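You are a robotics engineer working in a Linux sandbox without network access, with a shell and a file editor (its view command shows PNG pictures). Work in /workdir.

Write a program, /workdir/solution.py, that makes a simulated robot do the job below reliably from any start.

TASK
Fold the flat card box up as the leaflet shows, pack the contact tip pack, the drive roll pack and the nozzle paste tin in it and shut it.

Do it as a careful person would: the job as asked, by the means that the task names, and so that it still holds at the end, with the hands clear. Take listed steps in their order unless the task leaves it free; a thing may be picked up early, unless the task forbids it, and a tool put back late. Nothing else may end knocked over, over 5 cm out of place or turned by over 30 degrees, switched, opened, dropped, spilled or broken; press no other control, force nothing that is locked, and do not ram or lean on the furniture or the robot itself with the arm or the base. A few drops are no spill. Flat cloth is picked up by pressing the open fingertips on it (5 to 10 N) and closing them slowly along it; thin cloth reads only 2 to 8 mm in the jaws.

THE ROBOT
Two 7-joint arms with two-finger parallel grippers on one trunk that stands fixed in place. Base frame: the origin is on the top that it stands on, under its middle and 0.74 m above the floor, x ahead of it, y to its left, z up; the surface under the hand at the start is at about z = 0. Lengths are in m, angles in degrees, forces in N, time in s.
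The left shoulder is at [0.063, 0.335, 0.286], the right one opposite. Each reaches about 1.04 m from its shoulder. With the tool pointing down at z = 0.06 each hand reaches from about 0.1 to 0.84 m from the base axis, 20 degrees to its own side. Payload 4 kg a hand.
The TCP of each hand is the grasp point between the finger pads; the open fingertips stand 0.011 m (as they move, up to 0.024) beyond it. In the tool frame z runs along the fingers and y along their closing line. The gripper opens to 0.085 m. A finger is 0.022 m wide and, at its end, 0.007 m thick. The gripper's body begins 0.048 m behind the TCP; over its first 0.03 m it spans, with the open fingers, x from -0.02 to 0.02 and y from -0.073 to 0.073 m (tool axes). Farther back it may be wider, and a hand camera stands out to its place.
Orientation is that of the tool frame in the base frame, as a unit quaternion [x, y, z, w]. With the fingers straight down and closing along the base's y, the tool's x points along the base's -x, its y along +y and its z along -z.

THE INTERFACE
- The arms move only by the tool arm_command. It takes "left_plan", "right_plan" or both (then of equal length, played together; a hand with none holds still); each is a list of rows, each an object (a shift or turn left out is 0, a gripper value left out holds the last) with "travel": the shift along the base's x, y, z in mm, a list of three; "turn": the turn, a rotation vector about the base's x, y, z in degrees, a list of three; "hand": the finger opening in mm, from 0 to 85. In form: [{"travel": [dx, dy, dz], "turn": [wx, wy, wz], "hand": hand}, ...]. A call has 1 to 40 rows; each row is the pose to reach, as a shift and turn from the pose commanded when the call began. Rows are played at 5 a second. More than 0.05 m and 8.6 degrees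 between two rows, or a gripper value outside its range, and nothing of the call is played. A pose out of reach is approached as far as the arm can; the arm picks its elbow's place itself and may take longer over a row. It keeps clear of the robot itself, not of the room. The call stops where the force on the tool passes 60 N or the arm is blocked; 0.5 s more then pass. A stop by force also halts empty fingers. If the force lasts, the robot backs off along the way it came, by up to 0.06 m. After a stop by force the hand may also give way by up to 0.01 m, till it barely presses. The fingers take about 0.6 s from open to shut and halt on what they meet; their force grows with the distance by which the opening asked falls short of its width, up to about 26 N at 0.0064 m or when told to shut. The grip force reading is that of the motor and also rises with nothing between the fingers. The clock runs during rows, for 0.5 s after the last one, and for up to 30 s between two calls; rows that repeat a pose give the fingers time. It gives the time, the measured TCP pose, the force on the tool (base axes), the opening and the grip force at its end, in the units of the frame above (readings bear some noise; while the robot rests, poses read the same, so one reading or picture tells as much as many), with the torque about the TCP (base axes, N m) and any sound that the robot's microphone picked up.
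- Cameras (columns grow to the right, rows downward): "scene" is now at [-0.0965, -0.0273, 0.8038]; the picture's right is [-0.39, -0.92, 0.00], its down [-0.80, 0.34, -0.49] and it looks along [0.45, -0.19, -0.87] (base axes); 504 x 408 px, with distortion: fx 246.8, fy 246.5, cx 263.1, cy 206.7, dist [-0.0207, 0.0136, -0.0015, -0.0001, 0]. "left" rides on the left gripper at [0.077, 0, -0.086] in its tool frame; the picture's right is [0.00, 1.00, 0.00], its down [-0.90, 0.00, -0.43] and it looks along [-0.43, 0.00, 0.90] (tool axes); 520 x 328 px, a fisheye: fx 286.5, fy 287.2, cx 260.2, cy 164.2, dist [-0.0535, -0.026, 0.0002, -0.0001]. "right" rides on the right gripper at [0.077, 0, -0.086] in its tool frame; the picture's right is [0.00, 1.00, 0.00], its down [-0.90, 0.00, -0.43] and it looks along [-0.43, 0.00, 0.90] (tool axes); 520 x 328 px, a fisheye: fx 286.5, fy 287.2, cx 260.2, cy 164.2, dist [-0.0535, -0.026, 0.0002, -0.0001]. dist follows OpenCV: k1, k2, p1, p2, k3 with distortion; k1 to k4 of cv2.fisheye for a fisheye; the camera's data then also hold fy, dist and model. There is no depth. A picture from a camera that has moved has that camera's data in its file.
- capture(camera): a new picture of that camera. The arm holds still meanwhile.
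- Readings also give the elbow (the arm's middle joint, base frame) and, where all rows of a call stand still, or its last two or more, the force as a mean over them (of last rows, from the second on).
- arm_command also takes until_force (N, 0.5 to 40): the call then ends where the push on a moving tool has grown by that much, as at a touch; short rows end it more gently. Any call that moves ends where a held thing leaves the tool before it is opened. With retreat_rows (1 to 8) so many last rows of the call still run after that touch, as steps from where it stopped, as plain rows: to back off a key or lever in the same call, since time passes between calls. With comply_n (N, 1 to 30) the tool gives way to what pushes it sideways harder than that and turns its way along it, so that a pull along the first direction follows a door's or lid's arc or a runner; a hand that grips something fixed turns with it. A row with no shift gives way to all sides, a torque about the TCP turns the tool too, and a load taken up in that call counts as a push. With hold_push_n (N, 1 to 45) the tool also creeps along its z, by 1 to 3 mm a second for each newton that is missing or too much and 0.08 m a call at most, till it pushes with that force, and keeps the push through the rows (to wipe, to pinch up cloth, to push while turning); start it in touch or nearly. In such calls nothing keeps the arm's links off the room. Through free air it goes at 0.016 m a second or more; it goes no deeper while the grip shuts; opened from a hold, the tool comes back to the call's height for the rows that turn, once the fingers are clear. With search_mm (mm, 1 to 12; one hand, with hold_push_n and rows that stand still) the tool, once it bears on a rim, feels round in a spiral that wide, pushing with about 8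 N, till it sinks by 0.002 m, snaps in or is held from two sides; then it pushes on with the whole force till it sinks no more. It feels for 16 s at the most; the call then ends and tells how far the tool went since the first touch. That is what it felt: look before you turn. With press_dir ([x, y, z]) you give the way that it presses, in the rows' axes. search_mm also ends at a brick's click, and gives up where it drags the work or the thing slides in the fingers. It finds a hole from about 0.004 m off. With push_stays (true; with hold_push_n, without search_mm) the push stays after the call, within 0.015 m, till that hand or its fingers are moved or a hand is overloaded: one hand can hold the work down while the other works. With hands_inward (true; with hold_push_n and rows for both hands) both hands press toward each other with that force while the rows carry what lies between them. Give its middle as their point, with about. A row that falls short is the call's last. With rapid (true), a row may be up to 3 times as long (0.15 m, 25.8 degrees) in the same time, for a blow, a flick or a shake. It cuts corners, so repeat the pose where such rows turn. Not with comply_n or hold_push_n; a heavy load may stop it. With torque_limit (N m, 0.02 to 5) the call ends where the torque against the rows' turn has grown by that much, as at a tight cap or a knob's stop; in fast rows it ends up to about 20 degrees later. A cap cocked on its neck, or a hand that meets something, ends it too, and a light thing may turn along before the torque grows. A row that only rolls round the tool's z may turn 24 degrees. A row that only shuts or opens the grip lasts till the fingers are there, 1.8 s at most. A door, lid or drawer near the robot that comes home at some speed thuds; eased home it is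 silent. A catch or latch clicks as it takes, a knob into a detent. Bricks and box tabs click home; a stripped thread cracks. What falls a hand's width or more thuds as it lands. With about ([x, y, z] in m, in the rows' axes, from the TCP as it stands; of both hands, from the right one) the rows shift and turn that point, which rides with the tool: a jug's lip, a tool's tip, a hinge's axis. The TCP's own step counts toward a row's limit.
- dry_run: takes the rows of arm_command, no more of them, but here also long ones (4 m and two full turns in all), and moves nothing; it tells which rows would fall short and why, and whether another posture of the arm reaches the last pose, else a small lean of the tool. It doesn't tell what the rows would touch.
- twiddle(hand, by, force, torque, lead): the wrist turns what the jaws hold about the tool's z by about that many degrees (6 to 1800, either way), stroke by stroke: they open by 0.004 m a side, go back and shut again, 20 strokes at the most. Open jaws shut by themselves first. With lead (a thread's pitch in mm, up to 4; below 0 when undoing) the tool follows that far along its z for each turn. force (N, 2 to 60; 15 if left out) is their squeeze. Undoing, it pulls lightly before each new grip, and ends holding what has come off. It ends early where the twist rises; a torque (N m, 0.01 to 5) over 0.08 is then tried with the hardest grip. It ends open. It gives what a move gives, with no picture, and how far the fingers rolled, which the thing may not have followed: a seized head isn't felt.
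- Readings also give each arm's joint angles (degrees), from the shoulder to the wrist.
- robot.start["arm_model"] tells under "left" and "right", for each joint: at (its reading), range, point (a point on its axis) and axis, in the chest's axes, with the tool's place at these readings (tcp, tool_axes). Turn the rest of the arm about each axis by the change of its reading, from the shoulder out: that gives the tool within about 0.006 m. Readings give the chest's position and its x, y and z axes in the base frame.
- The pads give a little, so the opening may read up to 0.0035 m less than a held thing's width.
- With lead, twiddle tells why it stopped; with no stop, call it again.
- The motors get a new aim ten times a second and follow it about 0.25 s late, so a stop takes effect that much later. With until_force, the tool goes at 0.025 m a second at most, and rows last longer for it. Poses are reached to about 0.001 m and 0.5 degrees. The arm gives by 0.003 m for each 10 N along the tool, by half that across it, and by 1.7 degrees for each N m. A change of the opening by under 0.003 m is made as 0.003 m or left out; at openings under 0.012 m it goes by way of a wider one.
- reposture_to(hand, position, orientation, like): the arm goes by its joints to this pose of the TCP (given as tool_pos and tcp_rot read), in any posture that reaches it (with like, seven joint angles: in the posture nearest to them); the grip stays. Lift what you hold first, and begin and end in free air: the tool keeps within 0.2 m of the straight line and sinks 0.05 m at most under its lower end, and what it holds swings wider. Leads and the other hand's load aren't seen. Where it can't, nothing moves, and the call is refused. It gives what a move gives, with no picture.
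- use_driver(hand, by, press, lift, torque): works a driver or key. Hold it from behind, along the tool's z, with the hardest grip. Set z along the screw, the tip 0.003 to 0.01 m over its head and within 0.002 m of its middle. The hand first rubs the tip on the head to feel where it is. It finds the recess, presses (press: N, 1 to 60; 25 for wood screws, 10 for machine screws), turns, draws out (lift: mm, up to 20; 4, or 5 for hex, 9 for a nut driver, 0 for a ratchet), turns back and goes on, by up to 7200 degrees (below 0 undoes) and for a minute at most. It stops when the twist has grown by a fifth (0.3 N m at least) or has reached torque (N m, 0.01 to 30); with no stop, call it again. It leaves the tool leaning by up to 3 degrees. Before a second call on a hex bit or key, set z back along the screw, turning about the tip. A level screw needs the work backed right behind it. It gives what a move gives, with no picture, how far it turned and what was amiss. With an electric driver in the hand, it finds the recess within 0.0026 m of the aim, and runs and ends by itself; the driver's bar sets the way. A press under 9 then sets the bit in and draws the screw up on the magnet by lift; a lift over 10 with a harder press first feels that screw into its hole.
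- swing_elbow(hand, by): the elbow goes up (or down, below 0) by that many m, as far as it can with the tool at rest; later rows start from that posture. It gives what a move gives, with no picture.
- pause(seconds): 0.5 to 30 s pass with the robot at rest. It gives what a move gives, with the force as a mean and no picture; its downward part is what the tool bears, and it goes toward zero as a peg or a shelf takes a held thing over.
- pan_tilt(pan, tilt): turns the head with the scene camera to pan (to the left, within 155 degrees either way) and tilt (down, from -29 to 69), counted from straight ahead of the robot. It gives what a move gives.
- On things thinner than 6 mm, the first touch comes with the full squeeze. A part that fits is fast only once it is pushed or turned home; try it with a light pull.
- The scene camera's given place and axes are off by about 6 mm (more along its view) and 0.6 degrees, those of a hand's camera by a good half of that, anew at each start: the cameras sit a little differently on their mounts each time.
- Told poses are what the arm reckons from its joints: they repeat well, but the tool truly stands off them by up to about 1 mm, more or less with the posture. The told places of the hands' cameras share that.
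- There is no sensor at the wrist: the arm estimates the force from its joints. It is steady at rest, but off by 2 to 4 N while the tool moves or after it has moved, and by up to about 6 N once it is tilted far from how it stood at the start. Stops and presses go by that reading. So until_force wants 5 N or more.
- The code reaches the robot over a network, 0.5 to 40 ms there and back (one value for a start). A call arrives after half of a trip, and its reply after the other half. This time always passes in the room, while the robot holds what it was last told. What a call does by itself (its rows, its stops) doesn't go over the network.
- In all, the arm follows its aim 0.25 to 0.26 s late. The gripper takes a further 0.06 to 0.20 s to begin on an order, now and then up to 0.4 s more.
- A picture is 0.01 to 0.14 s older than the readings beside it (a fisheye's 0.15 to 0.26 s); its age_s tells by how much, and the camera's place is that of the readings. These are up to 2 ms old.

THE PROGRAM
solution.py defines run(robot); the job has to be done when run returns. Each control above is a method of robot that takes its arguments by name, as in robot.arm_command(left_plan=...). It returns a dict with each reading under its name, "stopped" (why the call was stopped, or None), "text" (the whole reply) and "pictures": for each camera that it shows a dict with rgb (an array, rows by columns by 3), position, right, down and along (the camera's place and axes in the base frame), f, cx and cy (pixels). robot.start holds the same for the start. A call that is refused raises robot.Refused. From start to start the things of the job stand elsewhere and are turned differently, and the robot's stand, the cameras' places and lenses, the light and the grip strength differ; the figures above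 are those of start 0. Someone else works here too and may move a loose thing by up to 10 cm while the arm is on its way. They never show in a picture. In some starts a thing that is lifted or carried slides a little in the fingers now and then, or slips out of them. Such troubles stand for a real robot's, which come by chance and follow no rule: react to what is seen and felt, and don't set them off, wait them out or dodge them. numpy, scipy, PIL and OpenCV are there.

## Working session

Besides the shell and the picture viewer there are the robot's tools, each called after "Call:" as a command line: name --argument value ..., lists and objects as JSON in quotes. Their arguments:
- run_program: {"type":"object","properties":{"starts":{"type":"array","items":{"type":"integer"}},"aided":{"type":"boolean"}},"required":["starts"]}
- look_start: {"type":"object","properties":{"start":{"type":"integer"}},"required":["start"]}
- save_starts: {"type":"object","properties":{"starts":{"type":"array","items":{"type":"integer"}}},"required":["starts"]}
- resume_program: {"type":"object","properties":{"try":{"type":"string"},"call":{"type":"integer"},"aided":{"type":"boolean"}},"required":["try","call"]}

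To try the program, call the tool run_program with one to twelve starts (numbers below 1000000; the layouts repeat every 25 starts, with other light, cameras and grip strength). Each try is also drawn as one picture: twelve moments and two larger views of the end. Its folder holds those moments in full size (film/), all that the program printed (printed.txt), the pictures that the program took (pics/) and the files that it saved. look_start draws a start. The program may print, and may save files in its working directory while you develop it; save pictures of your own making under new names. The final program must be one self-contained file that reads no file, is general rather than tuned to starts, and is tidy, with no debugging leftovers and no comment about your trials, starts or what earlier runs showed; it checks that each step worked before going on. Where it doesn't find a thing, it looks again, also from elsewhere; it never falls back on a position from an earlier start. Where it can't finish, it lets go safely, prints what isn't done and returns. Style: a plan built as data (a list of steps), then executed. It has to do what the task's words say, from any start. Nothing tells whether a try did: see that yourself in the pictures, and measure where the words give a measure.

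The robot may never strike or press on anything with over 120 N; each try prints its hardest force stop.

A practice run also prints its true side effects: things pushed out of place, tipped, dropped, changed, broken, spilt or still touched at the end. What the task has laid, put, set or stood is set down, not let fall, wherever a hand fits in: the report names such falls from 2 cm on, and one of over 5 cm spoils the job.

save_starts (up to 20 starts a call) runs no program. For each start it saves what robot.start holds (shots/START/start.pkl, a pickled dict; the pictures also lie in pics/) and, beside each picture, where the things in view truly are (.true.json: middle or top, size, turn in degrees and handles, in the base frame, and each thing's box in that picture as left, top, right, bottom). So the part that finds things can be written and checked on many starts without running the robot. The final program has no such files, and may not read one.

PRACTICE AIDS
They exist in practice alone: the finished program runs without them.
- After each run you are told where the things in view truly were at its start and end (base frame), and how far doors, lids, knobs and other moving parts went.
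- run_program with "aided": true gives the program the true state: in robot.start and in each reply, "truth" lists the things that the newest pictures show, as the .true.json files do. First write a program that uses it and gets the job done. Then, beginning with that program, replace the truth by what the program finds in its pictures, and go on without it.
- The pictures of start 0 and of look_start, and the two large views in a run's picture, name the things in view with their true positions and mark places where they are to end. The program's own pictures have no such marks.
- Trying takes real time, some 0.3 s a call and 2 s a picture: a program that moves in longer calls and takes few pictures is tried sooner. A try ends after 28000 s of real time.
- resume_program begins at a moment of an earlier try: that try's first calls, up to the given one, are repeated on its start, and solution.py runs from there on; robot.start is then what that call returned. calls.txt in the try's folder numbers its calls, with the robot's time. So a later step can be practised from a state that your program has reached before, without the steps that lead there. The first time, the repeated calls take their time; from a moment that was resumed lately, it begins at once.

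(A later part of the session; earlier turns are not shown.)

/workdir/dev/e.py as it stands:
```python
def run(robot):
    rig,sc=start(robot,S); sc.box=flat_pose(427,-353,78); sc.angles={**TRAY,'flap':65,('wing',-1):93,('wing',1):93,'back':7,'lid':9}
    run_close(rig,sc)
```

View /workdir/pics/v.png

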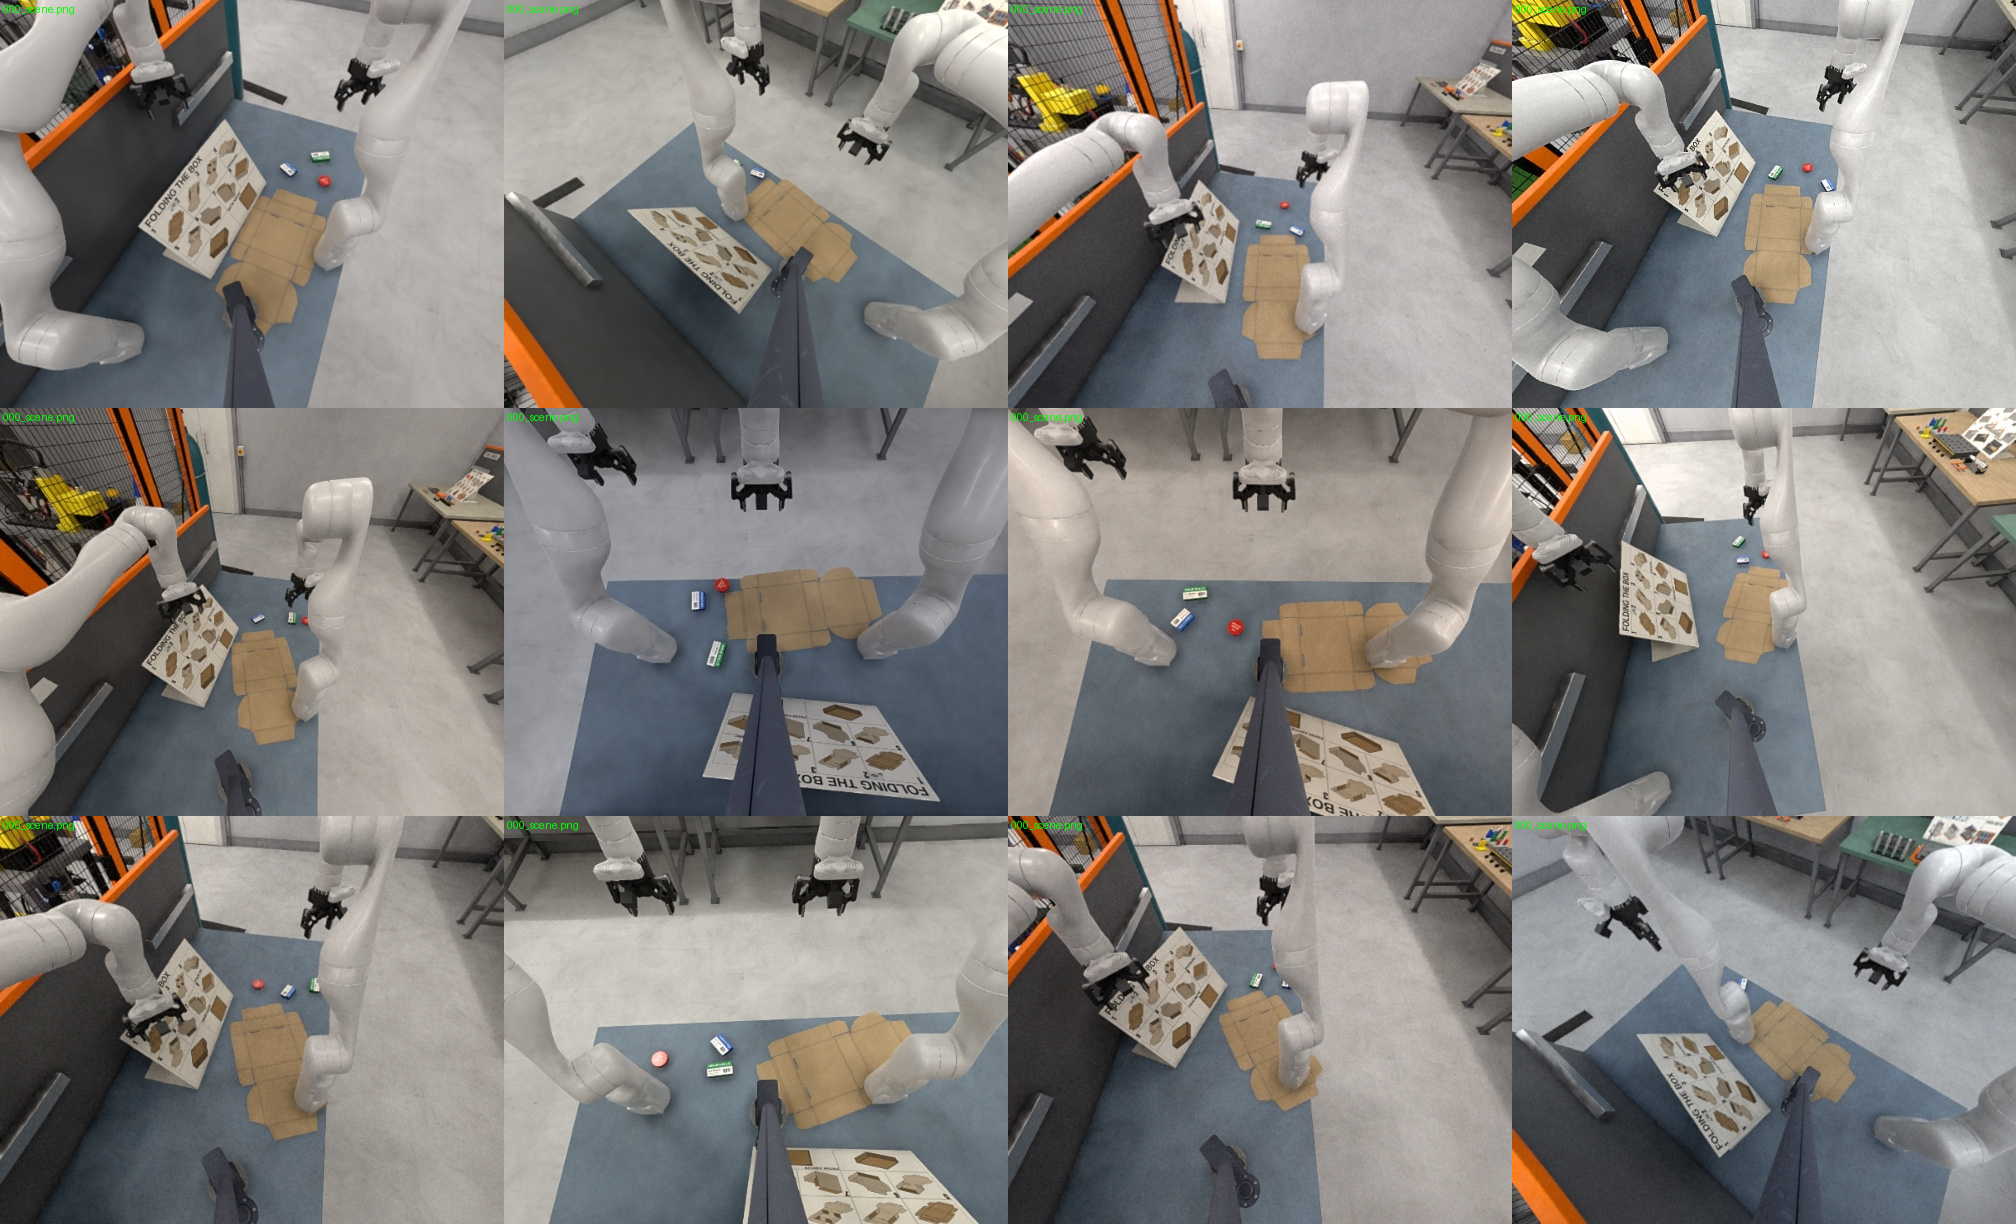

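```bash
cd /workdir; ls; ls src dev; wc -l src/*.py dev/*.py; cat dev/mk.sh; cat src/a_*.py src/b_*.py
```

```text
dev
pics
runs
shots
solution.py
src
start0
dev:
base.py
base_old.py
cam.py
close1.py
debug.py
e.py
fitk.py
full.py
g.py
kin.py
kin0.py
lib0.py
mk.sh
mock.py
near.py
ops.py
proto.py
sheet.py

src:
a_geometry.py
b_arm.py
c_world.py
d_plan.py
e_rig.py
g_ops.py
  106 src/a_geometry.py
  111 src/b_arm.py
  119 src/c_world.py
  200 src/d_plan.py
  130 src/e_rig.py
  215 src/g_ops.py
  117 dev/base.py
  117 dev/base_old.py
   27 dev/cam.py
   27 dev/close1.py
   41 dev/debug.py
    3 dev/e.py
   18 dev/fitk.py
   13 dev/full.py
    2 dev/g.py
   29 dev/kin.py
   12 dev/kin0.py
   67 dev/lib0.py
   40 dev/mock.py
   10 dev/near.py
   36 dev/ops.py
  113 dev/proto.py
    8 dev/sheet.py
 1561 total
#!/bin/bash
cd /workdir; cat src/[a-e]_*.py src/g_*.py dev/debug.py dev/base.py dev/e.py > solution.py
"""Fold a flat mailer box, pack three spares in it and shut it.

Lengths are in mm and angles in degrees. A pose is a 4x4 matrix; that of a hand has its origin
at the tip of the shut fingers. The box frame lies under the middle of the box's floor, with y
toward the lid.
"""
import re
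from dataclasses import dataclass, field, replace
from itertools import product

import cv2
import numpy as np
from scipy import ndimage
from scipy.optimize import least_squares
from scipy.spatial.transform import Rotation

X, Y, Z = np.eye(3)
HANDS = ("left", "right")
OTHER = {"left": "right", "right": "left"}


class Trouble(Exception):
    """A step did not go as it should."""


# ---------------------------------------------------------------- geometry

def vec(*values):
    return np.array(values, float)


def unit(v):
    return v / np.linalg.norm(v, axis=-1, keepdims=True)


def cos_sin(angle):
    return np.cos(np.radians(angle)), np.sin(np.radians(angle))


def turn(axis, angle):
    return Rotation.from_rotvec(unit(axis) * np.radians(angle)).as_matrix()


def pose(place, axes=np.eye(3)):
    result = np.eye(4)
    result[:3, :3], result[:3, 3] = axes, place
    return result


def flat_pose(x, y, yaw):
    return pose([x, y, 0], turn(Z, yaw))


def yaw_of(frame):
    return np.degrees(np.arctan2(frame[1, 0], frame[0, 0]))


def wrap(angle):
    return (angle + 180) % 360 - 180


def apply(frame, points):
    return points @ frame[:3, :3].T + frame[:3, 3]


def unapply(frame, points):
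    return (points - frame[:3, 3]) @ frame[:3, :3]


def about(point, axis, angle):
    rotation = turn(axis, angle)
    return pose(point - rotation @ point, rotation)


def shifted(frame, shift):
    return pose(shift) @ frame


def upright(camera_side, toward=X, lean=0):
    """Axes of a hand that points down, with its wrist leaning `toward` a level direction."""
    return turn(np.cross(Z, toward), lean) @ np.column_stack([camera_side, np.cross(-Z, camera_side), -Z])


def between(first, last, share):
    spin = Rotation.from_matrix(last[:3, :3] @ first[:3, :3].T).as_rotvec()
    return pose(first[:3, 3] + share * (last[:3, 3] - first[:3, 3]),
                Rotation.from_rotvec(share * spin).as_matrix() @ first[:3, :3])


def apart(first, last):
    """Distance and angle between two poses."""
    cosine = (np.trace(last[:3, :3] @ first[:3, :3].T) - 1) / 2
    return np.linalg.norm(last[:3, 3] - first[:3, 3]), np.degrees(np.arccos(np.clip(cosine, -1, 1)))


def block_distance(points, frame, half):
    beyond = np.abs(unapply(frame, points)) - half
    return np.linalg.norm(np.maximum(beyond, 0), axis=-1) + np.minimum(beyond.max(-1), 0)


def rod_distance(points, start, end, radius):
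    along = end - start
    share = np.clip((points - start) @ along / (along @ along), 0, 1)
    return np.linalg.norm(points - start - share[..., None] * along, axis=-1) - radius


# ---------------------------------------------------------------- the arms

SHOULDER = {"left": vec(60, 330, 285.8), "right": vec(60, -330, 285.8)}
JOINT_SIGN = {"left": vec(-1, 1, 1, 1, 1, 1, 1), "right": vec(1, 1, -1, 1, -1, 1, -1)}
JOINT_LOW = vec(-175, -126, -175, 2, -175, -117, -175)
JOINT_HIGH = vec(175, 126, 175, 145, 175, 117, 175)
UPPER_ARM, FOREARM, WRIST_TO_TIP, TCP_TO_TIP = 420.8, 314.3, 333.5, 24.0
SWIVELS = vec(0, -15, 15, -30, 30, -50, 50)
ARM_RADIUS = 50

# Balls that cover the hand: x, y, distance behind the tip, radius, share of the opening added to y.
HAND_BALLS = np.array(
    [(0, side * y, back, radius, side * share) for side in (-1, 1) for y, back, radius, share in
     ((3.5, 10, 10, .5), (4, 29, 12, .5), (12, 52, 18, .5), (40, 84, 24, .13), (32, 108, 26, .15))]
    + [(0, 0, 85, 24, 0), (0, 0, 135, 41, 0), (-38, 0, 127, 24, 0), (78, 0, 124, 25, 0), (57, -24, 178, 30, 0),
       (57, 24, 178, 30, 0), (0, 0, 185, 47, 0), (0, 0, 235, 48, 0), (0, 0, 285, 50, 0), (0, 0, 333, 54, 0)])
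BALL_RADII = np.r_[HAND_BALLS[:, 3], np.full(9, ARM_RADIUS)]


def tip_retreat(opening):
    """How far the fingertips draw back along the hand as they open."""
    return 57.15 * (0.9947 - np.sqrt(1 - (opening / 114.3 - 0.103) ** 2))


def spin_matrix(angle, i, j):
    result = np.zeros(np.shape(angle) + (3, 3))
    result[..., 3 - i - j, 3 - i - j] = 1
    result[..., i, i] = result[..., j, j] = np.cos(angle)
    result[..., j, i] = np.sin(angle)
    result[..., i, j] = -np.sin(angle)
    return result


def swing(first, second):
    """Rotation about z by one angle and then about y by another, in radians."""
    return spin_matrix(first, 0, 1) @ spin_matrix(second, 2, 0)


def forward(hand, joints):
    """Hand poses and elbows for joint angles."""
    q = np.moveaxis(np.radians(joints * JOINT_SIGN[hand]), -1, 0)
    upper = swing(q[0], q[1])
    fore = upper @ swing(q[2], q[3])
    tool = fore @ swing(q[4], q[5]) @ spin_matrix(q[6], 0, 1) * vec(-1, -1, 1)
    elbow = SHOULDER[hand] + UPPER_ARM * upper[..., 2]
    poses = np.zeros(tool.shape[:-2] + (4, 4))
    poses[..., :3, :3], poses[..., 3, 3] = tool, 1
    poses[..., :3, 3] = elbow + FOREARM * fore[..., 2] + WRIST_TO_TIP * tool[..., 2]
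    return poses, elbow


def inverse(hand, poses, swivels=SWIVELS):
    """Joint angles [..., swivel, wrist flip, 7], elbows [..., swivel, 3] and the reach to spare."""
    reach = poses[..., None, :3, 3] - WRIST_TO_TIP * poses[..., None, :3, 2] - SHOULDER[hand]
    length = np.linalg.norm(reach, axis=-1, keepdims=True)
    line, span = reach / length, np.clip(length, 120, UPPER_ARM + FOREARM - 0.5)
    along = (UPPER_ARM ** 2 - FOREARM ** 2 + span ** 2) / (2 * span)
    up = unit(Z - line * line[..., 2:])
    cosine, sine = cos_sin(swivels[:, None])
    upper = along * line + np.sqrt(UPPER_ARM ** 2 - along ** 2) * (cosine * up + sine * np.cross(line, up))
    ahead = np.where((upper[..., :2] * line[..., :2]).sum(-1) < 0, -1, 1)
    q1 = np.arctan2(ahead * upper[..., 1], ahead * upper[..., 0])
    q2 = ahead * np.arccos(np.clip(upper[..., 2] / UPPER_ARM, -1, 1))
    frame = swing(q1, q2)
    fore = np.einsum("...ji,...j->...i", frame, unit(span * line - upper))
    q3, q4 = np.arctan2(fore[..., 1], fore[..., 0]), np.arccos(np.clip(fore[..., 2], -1, 1))
    rest = np.swapaxes(frame @ swing(q3, q4), -1, -2) @ (poses[..., None, :3, :3] * vec(-1, -1, 1))
    joints = [np.stack([q1, q2, q3, q4, np.arctan2(flip * rest[..., 1, 2], flip * rest[..., 0, 2]),
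                        flip * np.arccos(np.clip(rest[..., 2, 2], -1, 1)),
                        np.arctan2(flip * rest[..., 2, 1], -flip * rest[..., 2, 0])], -1) for flip in (1, -1)]
    return (np.degrees(np.stack(joints, -2)) * JOINT_SIGN[hand], SHOULDER[hand] + upper,
            UPPER_ARM + FOREARM - length[..., 0, 0])


def nearest_posture(hand, target, joints):
    options = inverse(hand, target, np.arange(-120, 121, 2.))[0].reshape(-1, 7)
    return options[np.argmin(((options - joints) ** 2).sum(-1))]


def compliance(hand, joints):
    """How far the fingertips give under a force, as a matrix in mm for each N."""
    poses = forward(hand, np.vstack([joints, joints + 0.01 * np.eye(7)]))[0]
    levers, axes = (poses[1:, :3, 3] - poses[0, :3, 3]) / np.radians(0.01), poses[0, :3, :3]
    return 0.95e-6 * levers.T @ levers + axes @ np.diag([0.18, 0.18, 0.32]) @ axes.T


def hand_balls(poses, opening):
    local = np.stack(np.broadcast_arrays(
        HAND_BALLS[:, 0], HAND_BALLS[:, 1] + HAND_BALLS[:, 4] * np.asarray(opening)[..., None], -HAND_BALLS[:, 2]), -1)
    return local @ np.swapaxes(poses[..., :3, :3], -1, -2) + poses[..., None, :3, 3]


def arm_balls(hand, poses, elbow):
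    wrist = poses[..., :3, 3] - WRIST_TO_TIP * poses[..., :3, 2]
    return np.stack([elbow + share * (wrist - elbow) for share in (.8, .6, .4, .2, 0)]
                    + [elbow + share * (SHOULDER[hand] - elbow) for share in (.17, .34, .5, .67)], -2)


def body_balls(hand, joints, opening):
    poses, elbow = forward(hand, joints)
    return np.concatenate([hand_balls(poses, opening), arm_balls(hand, poses, elbow)], -2)


def body_gap(first, second):
    """Clearance between each of some bodies [n, balls, 3] and each of some others [m, balls, 3]."""
    a, b = first.reshape(-1, 3), second.reshape(-1, 3)
    gaps = np.sqrt(np.maximum((a * a).sum(1)[:, None] + (b * b).sum(1) - 2 * a @ b.T, 0))
    gaps = gaps.reshape(first.shape[:2] + second.shape[:2]) - BALL_RADII
    return (gaps.min(3) - BALL_RADII[:, None]).min(1)
```

```bash
cd /workdir; cat src/c_*.py src/d_*.py
```

```text
# ---------------------------------------------------------------- the box and the room

CARD = 3.0
SIDE_X, EAR_Y, WALL_Y, WALL_HEIGHT, WALL_TOP = 86.5, 73.3, 76.6, 53.0, 7.0
LID_Y, FLAP_Y, WING_X, TUCK = 129.6, 273.0, 82.0, 45.0
INNER_EDGE = -188.0


@dataclass
class Panel:
    parent: str
    hinge: np.ndarray    # a point of the crease, in the flat blank
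    out: np.ndarray      # from the crease toward the free edge
    outline: np.ndarray


def blank_panels():
    def panel(parent, hinge, out, outline):
        return Panel(parent, vec(*hinge, CARD / 2), out, np.array([(*point, CARD / 2) for point in outline], float))

    def both_halves(half):
        return half + [(-x, y) for x, y in reversed(half)]

    top, inner, edge = -WALL_Y - WALL_HEIGHT, -WALL_Y - WALL_HEIGHT - WALL_TOP, SIDE_X + WALL_HEIGHT
    panels = {
        "floor": panel(None, (0, 0), X, both_halves([(SIDE_X, -WALL_Y), (SIDE_X, WALL_Y)])),
        "front": panel("floor", (0, -WALL_Y), -Y, both_halves([(88, top), (88, -WALL_Y)])),
        "top": panel("front", (0, top), -Y, both_halves([(82, inner), (82, top)])),
        "inner": panel("top", (0, inner), -Y, both_halves([(82, INNER_EDGE), (82, inner)])),
        "back": panel("floor", (0, WALL_Y), Y, both_halves([(88, WALL_Y), (88, LID_Y)])),
        "lid": panel("back", (0, LID_Y), Y, both_halves([(WING_X, LID_Y), (WING_X, FLAP_Y)])),
        "flap": panel("lid", (0, FLAP_Y), Y, both_halves([(78, FLAP_Y), (67, FLAP_Y + TUCK)]))}
    for sx in (1, -1):
        panels["side", sx] = panel("floor", (sx * SIDE_X, 0), sx * X, [
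            (sx * SIDE_X, -EAR_Y), (sx * edge, -EAR_Y), (sx * edge, EAR_Y), (sx * SIDE_X, EAR_Y)])
        for sy in (1, -1):
            panels["ear", sx, sy] = panel(("side", sx), (sx * SIDE_X, sy * EAR_Y), sy * Y, [
                (sx * x, sy * y) for x, y in ((89.5, EAR_Y), (139, EAR_Y), (139, 114), (131, 132), (89.5, 132))])
        curve = [(WING_X + TUCK * sine, 185 - 52 * cosine) for cosine, sine in zip(*cos_sin(np.arange(0, 91, 15)))]
        panels["wing", sx] = panel("lid", (sx * WING_X, 200), sx * X, [
            (sx * x, y) for x, y in curve + [(WING_X + TUCK, 245), (WING_X, 268)]])
    return panels


PANELS = blank_panels()


def panel_frames(angles):
    """For each panel, what takes a point of the flat blank to its place in the box frame."""
    frames = {None: np.eye(4)}
    for name, panel in PANELS.items():
        frames[name] = frames[panel.parent] @ about(panel.hinge, np.cross(panel.out, Z), angles.get(name, 0))
    return frames


def panel_blocks(angles):
    frames, blocks = panel_frames(angles), []
    for name, panel in PANELS.items():
        low, high = panel.outline.min(0), panel.outline.max(0)
        blocks.append((frames[name] @ pose((low + high) / 2), (high - low + CARD * Z) / 2))
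    return blocks


def card_points(angles, spacing=14):
    """Points along the outlines of all panels, in the box frame."""
    frames, points = panel_frames(angles), []
    for name, panel in PANELS.items():
        for a, b in zip(panel.outline, np.roll(panel.outline, -1, 0)):
            points.append(apply(frames[name], np.linspace(a, b, int(np.linalg.norm(b - a) / spacing) + 1, endpoint=False)))
    return np.vstack(points)


LEAFLET_FACE = np.array([(-210, -96.5, 0), (210, -96.5, 0), (210, 56, 265), (-210, 56, 265)], float)
LEAFLET_PLANES = np.array([(1, 0, 0, 210), (-1, 0, 0, 210), (0, 0, 1, 266), (0, -1, 0, 96.5), (0, 1, 0, 96.5),
                           (0, -0.867, 0.499, 84), (0, 0.989, 0.151, 97)])
TRUNK_RODS = [(vec(0, 0, -50), vec(0, 0, 40), 56), (vec(-15, 0, 100), vec(-170, 0, 780), 37),
              (vec(-170, 0, 800), vec(-97, 0, 800), 90)] + [(top * vec(1, 1, 0), top, 52) for top in SHOULDER.values()]
TRUNK_PLATE = (pose([-25, 0, 85]), vec(120, 32, 16))


@dataclass
class Scene:
    """What is known of the things on the table."""
    box: np.ndarray = None
    angles: dict = field(default_factory=dict)
    leaflet: np.ndarray = None
    items: dict = field(default_factory=dict)
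    table: np.ndarray = None    # edges as rows of outward normal and offset

    def inset(self, points):
        """How far inside the table's edges the points are."""
        return (self.table[:, 2] - points[..., :2] @ self.table[:, :2].T).min(-1)

    def distance(self, points, card=False):
        """From the points to the trunk, the leaflet and the loose items. Flat card slides under the trunk."""
        gaps = [rod_distance(points, *rod) for rod in TRUNK_RODS] + [block_distance(points, *TRUNK_PLATE)]
        if card:
            gaps = [np.where(points[..., 2] < CARD, 99, np.min(gaps, 0))]
        if self.leaflet is not None:
            gaps.append((unapply(self.leaflet, points) @ LEAFLET_PLANES[:, :3].T - LEAFLET_PLANES[:, 3]).max(-1))
        gaps += [block_distance(points, frame, ITEMS[name].size * vec(.5, .5, 1)) for name, frame in self.items.items()]
        return np.min(gaps, 0)

    def box_distance(self, points):
        local = unapply(self.box, points)
        return np.min([block_distance(local, *block) for block in panel_blocks(self.angles)], 0)


@dataclass
class Item:
    size: np.ndarray
    round: bool = False


ITEMS = {"contact tip pack": Item(vec(62, 42, 18)),
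         "drive roll pack": Item(vec(75, 40, 18)),
         "nozzle paste tin": Item(vec(50, 50, 19), True)}


# ---------------------------------------------------------------- choosing postures and routes

@dataclass
class Way:
    """One way for a hand to do something: the poses that it passes, in the frame of the thing."""
    poses: np.ndarray
    opening: float = 0
    cost: float = 0
    detail: dict = field(default_factory=dict)
    hand: str = None
    joints: np.ndarray = None
    merit: float = -9


def rate(hand, ways, frame, scene):
    """Those of the ways that the hand can take, best first, each with its posture and merit."""
    poses = frame @ np.array([way.poses for way in ways])
    opening = np.array([way.opening for way in ways], float)[:, None]
    span = np.linalg.norm(poses[..., :3, 3] - WRIST_TO_TIP * poses[..., :3, 2] - SHOULDER[hand], axis=-1)
    kept = np.flatnonzero((span.min(1) > 255) & (span.max(1) < 722))
    if not len(kept):
        return []
    room = (scene.distance(hand_balls(poses[kept], opening[kept])) - HAND_BALLS[:, 3]).min((1, 2))
    kept, room = kept[room > 6], room[room > 6]
    if not len(kept):
        return []
    joints, elbow, spare = inverse(hand, poses[kept])
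    for k in range(1, joints.shape[1]):
        flipped = np.abs(joints[:, k, :, 0, 4] - joints[:, k - 1, :, 0, 4]) > 90
        joints[:, k] = np.where(flipped[..., None, None], joints[:, k, :, ::-1], joints[:, k])
    margin = (np.minimum(joints - JOINT_LOW, JOINT_HIGH - joints) * vec(1, 1, 1, 3, 1, 1, 1)).min((1, 4))
    jump = np.abs(np.diff(joints[..., :5], axis=1, prepend=joints[:, :1, ..., :5])).max((1, 4))
    jump = np.maximum(jump, np.abs(np.diff(joints[..., 6], axis=1, prepend=joints[:, :1, ..., 6])).max(1) - 90)
    arm_room = (scene.distance(arm_balls(hand, poses[kept][:, :, None], elbow)) - ARM_RADIUS).min((1, 3))
    slack = np.minimum(np.minimum(margin / 25, (75 - jump) / 30), arm_room[..., None] / 40)
    slack = np.minimum(slack, np.minimum(np.minimum(room / 22, spare.min(1) / 45), 1)[:, None, None])
    twist = np.abs(joints[..., 4]).max(1)
    merit = np.where(slack > 0.28, slack - np.abs(SWIVELS)[:, None] / 250 - twist / 900, -9).reshape(len(kept), -1)
    joints = joints.reshape(joints.shape[:2] + (-1, 7))
    rated = [replace(ways[index], hand=hand, joints=joints[k, :, merit[k].argmax()], merit=merit[k].max() - ways[index].cost)
             for k, index in enumerate(kept) if merit[k].max() > -9]
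    return sorted(rated, key=lambda way: -way.merit)


def best_single(ways, frame, scene):
    rated = [way for hand in HANDS for way in rate(hand, ways, frame, scene)[:1]]
    return max(rated, key=lambda way: way.merit, default=None)


def best_pair(works, holds, frame, scene):
    """The best working way and holding way that leave room for each other, and their merit."""
    best = (None, None, -9)
    for hand in HANDS:
        workers = rate(hand, works, frame, scene)[:16]
        holders = rate(OTHER[hand], holds, frame, scene) if workers else []
        if not holders:
            continue
        held = body_balls(OTHER[hand], np.array([way.joints[-1] for way in holders]), 0)
        hold_merit = np.array([way.merit for way in holders])
        for work in workers:
            if work.merit <= best[2]:
                break
            gap = body_gap(body_balls(hand, work.joints, work.opening), held).min(0)
            merit = np.minimum(np.minimum(work.merit, hold_merit + 0.1), gap / 30) + 0.05 * (hold_merit - 1)
            merit[gap < 9] = -9
            if merit.max() > best[2]:
                best = (work, holders[merit.argmax()], merit.max())
    return best


@dataclass
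class Job:
    """A piece of work on the box: its ways, the holds that go with it and the shapes that the box takes."""
    works: list
    holds: list
    states: list
    footing: np.ndarray = field(default_factory=lambda: FOOTING)

    def __post_init__(self):
        self.card = np.unique(np.vstack([card_points(angles, 20) for angles in self.states]).round(1), axis=0)

    def choose(self, box, scene):
        if scene.distance(apply(box, self.card), card=True).min() < 5 or scene.inset(apply(box, self.footing)).min() < 0:
            return None, None, -9
        if self.holds:
            return best_pair(self.works, self.holds, box, scene)
        work = best_single(self.works, box, scene)
        return work, None, work.merit if work else -9


GOOD, FAIR = 0.45, 0.1
FOOTING = np.array([(-55, -50, 0), (55, -50, 0), (-55, 50, 0), (55, 50, 0), (0, 100, 0)], float)


def placed(frames, points):
    return points @ np.swapaxes(frames[:, :3, :3], 1, 2) + frames[:, None, :3, 3]


def find_slide(goal, grips, scene):
    """The best way to slide the box straight to the goal by one of the grips, if there is one."""
    distance, angle = apart(scene.box, goal)
    frames = np.array([between(scene.box, goal, share) for share in np.linspace(0, 1, int(distance / 15 + angle / 4) + 2)])
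    room = scene.distance(placed(frames, card_points(scene.angles)), card=True).min(1)
    inset = scene.inset(placed(frames, FOOTING)).min(1)
    if room.min() < min(room[0] - 1, 8) or inset.min() < min(inset[0] - 1, 10):
        return None
    keys = [between(scene.box, goal, share) for share in np.linspace(0, 1, int(angle / 30) + 3)]
    ways = [replace(grip, poses=np.array([keys[0] @ grip.poses[0]] + [key @ grip.poses[1] for key in keys]
                                         + [keys[-1] @ grip.poses[0]]), detail={**grip.detail, "grip": grip.poses[1]})
            for grip in grips]
    return best_single(ways, np.eye(4), scene)


def find_station(jobs, grips, scene, budget=260):
    """A place within one slide where the first of the jobs, and as many of the next as may be, can be done."""
    steps = np.array(list(product(np.arange(-300, 301, 25), np.arange(-300, 301, 25), np.arange(-60, 61, 10))), float)
    effort = np.hypot(steps[:, 0], steps[:, 1]) + 2.5 * np.abs(steps[:, 2])
    frames = np.array([pose(scene.box[:3, 3] + vec(x, y, 0), turn(Z, yaw) @ scene.box[:3, :3]) for x, y, yaw in steps[np.argsort(effort)]])
    frames = frames[scene.inset(placed(frames, np.vstack([FOOTING, jobs[0].footing]))).min(1) > 15]
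    for points in (jobs[0].card[::9], jobs[0].card):
        frames = frames[scene.distance(placed(frames, points), card=True).min(1) > 12]
    best, best_worth, tried = None, 0, 0
    for frame in frames[np.unique(np.linspace(0, 1, budget) ** 1.5 * (len(frames) - 1)).astype(int)] if len(frames) else []:
        worth = 0
        for job in jobs:
            merit = job.choose(frame, scene)[2]
            if merit < (GOOD if worth else FAIR):
                break
            worth += min(merit + 0.3, 1)
        slide = find_slide(frame, grips, scene) if worth > best_worth + 0.05 else None
        if slide and slide.merit > FAIR:
            best, best_worth = (frame, slide), worth
            if worth > 0.9 * len(jobs):
                break
    return best


class Router:
    """Finds joint-space routes for one arm through free air."""

    def __init__(self, hand, scene, opening, other_body):
        self.hand, self.scene, self.opening, self.other_body = hand, scene, opening, other_body

    def room(self, joints):
        balls = body_balls(self.hand, joints, self.opening)
        gaps = np.minimum(self.scene.distance(balls), balls[..., 2])
        if self.scene.box is not None:
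            gaps = np.minimum(gaps, self.scene.box_distance(balls))
        return np.minimum((gaps - BALL_RADII).min(-1), body_gap(balls, self.other_body[None])[:, 0])

    def clear(self, route):
        """Whether the route has ample room, or at least as much as its ends while it is near them."""
        samples = np.vstack([np.linspace(a, b, int(np.abs(b - a).max() / 2.5) + 2) for a, b in zip(route, route[1:])])
        room = self.room(samples)
        wanted = np.min([least + 0.8 * np.abs(samples - end).max(-1) for end, least in self.ends], 0)
        return bool((room >= np.minimum(wanted, 30)).all())

    def lifted(self, joints, rng):
        target = forward(self.hand, joints)[0]
        shift = rng.normal(0, 1, 3) * vec(50, 50, 0) + rng.uniform(30, 330) * Z
        target = shifted(target, shift) @ pose(np.zeros(3), turn(rng.normal(size=3), rng.uniform(0, 25)))
        return nearest_posture(self.hand, target, joints)

    def route(self, start, goal):
        self.ends = list(zip((start, goal), self.room(np.array([start, goal])) - 3))
        if body_gap(body_balls(self.hand, goal[None], self.opening), self.other_body[None]).min() < 5:
            return None
        if self.clear([start, goal]):
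            return [start, goal]
        rng = np.random.default_rng(0)
        trees = ([[start]], [[goal]])
        found = []
        for attempt in range(500):
            mine, theirs = trees[attempt % 2], trees[1 - attempt % 2]
            branch = mine[rng.integers(len(mine)) if attempt > 60 else 0]
            blend = rng.uniform(0, 0.7) * (rng.random() < 0.6)
            via = self.lifted(branch[-1] + blend * (theirs[0][0] - branch[-1]), rng)
            if (via < JOINT_LOW + 6).any() or (via > JOINT_HIGH - 6).any() or not self.clear([branch[-1], via]):
                continue
            mine.append(branch + [via])
            for rest in sorted(theirs, key=lambda other: np.abs(other[-1] - via).max())[:3] + theirs[:1]:
                if self.clear([via, rest[-1]]):
                    found.append((mine[-1] + rest[::-1])[::1 - 2 * (attempt % 2)])
            if found and attempt > 24:
                return min(found, key=lambda route: np.linalg.norm(np.diff(route, axis=0), axis=1).sum())
        return None

    def strides(self, route):
        """The route in strides so short that the tool keeps near the straight line of each."""
        stops = []
        for a, b in zip(route, route[1:]):
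            tips = forward(self.hand, np.linspace(a, b, 9))[0][:, :3, 3]
            bow = rod_distance(tips, tips[0], tips[-1] + 1e-3, 0).max()
            if bow > 90 or tips[:, 2].min() < tips[[0, -1], 2].min() - 25 or np.abs(b - a).max() > 120:
                stops += self.strides([a, (a + b) / 2, b])
            else:
                stops.append(b)
        return stops
```

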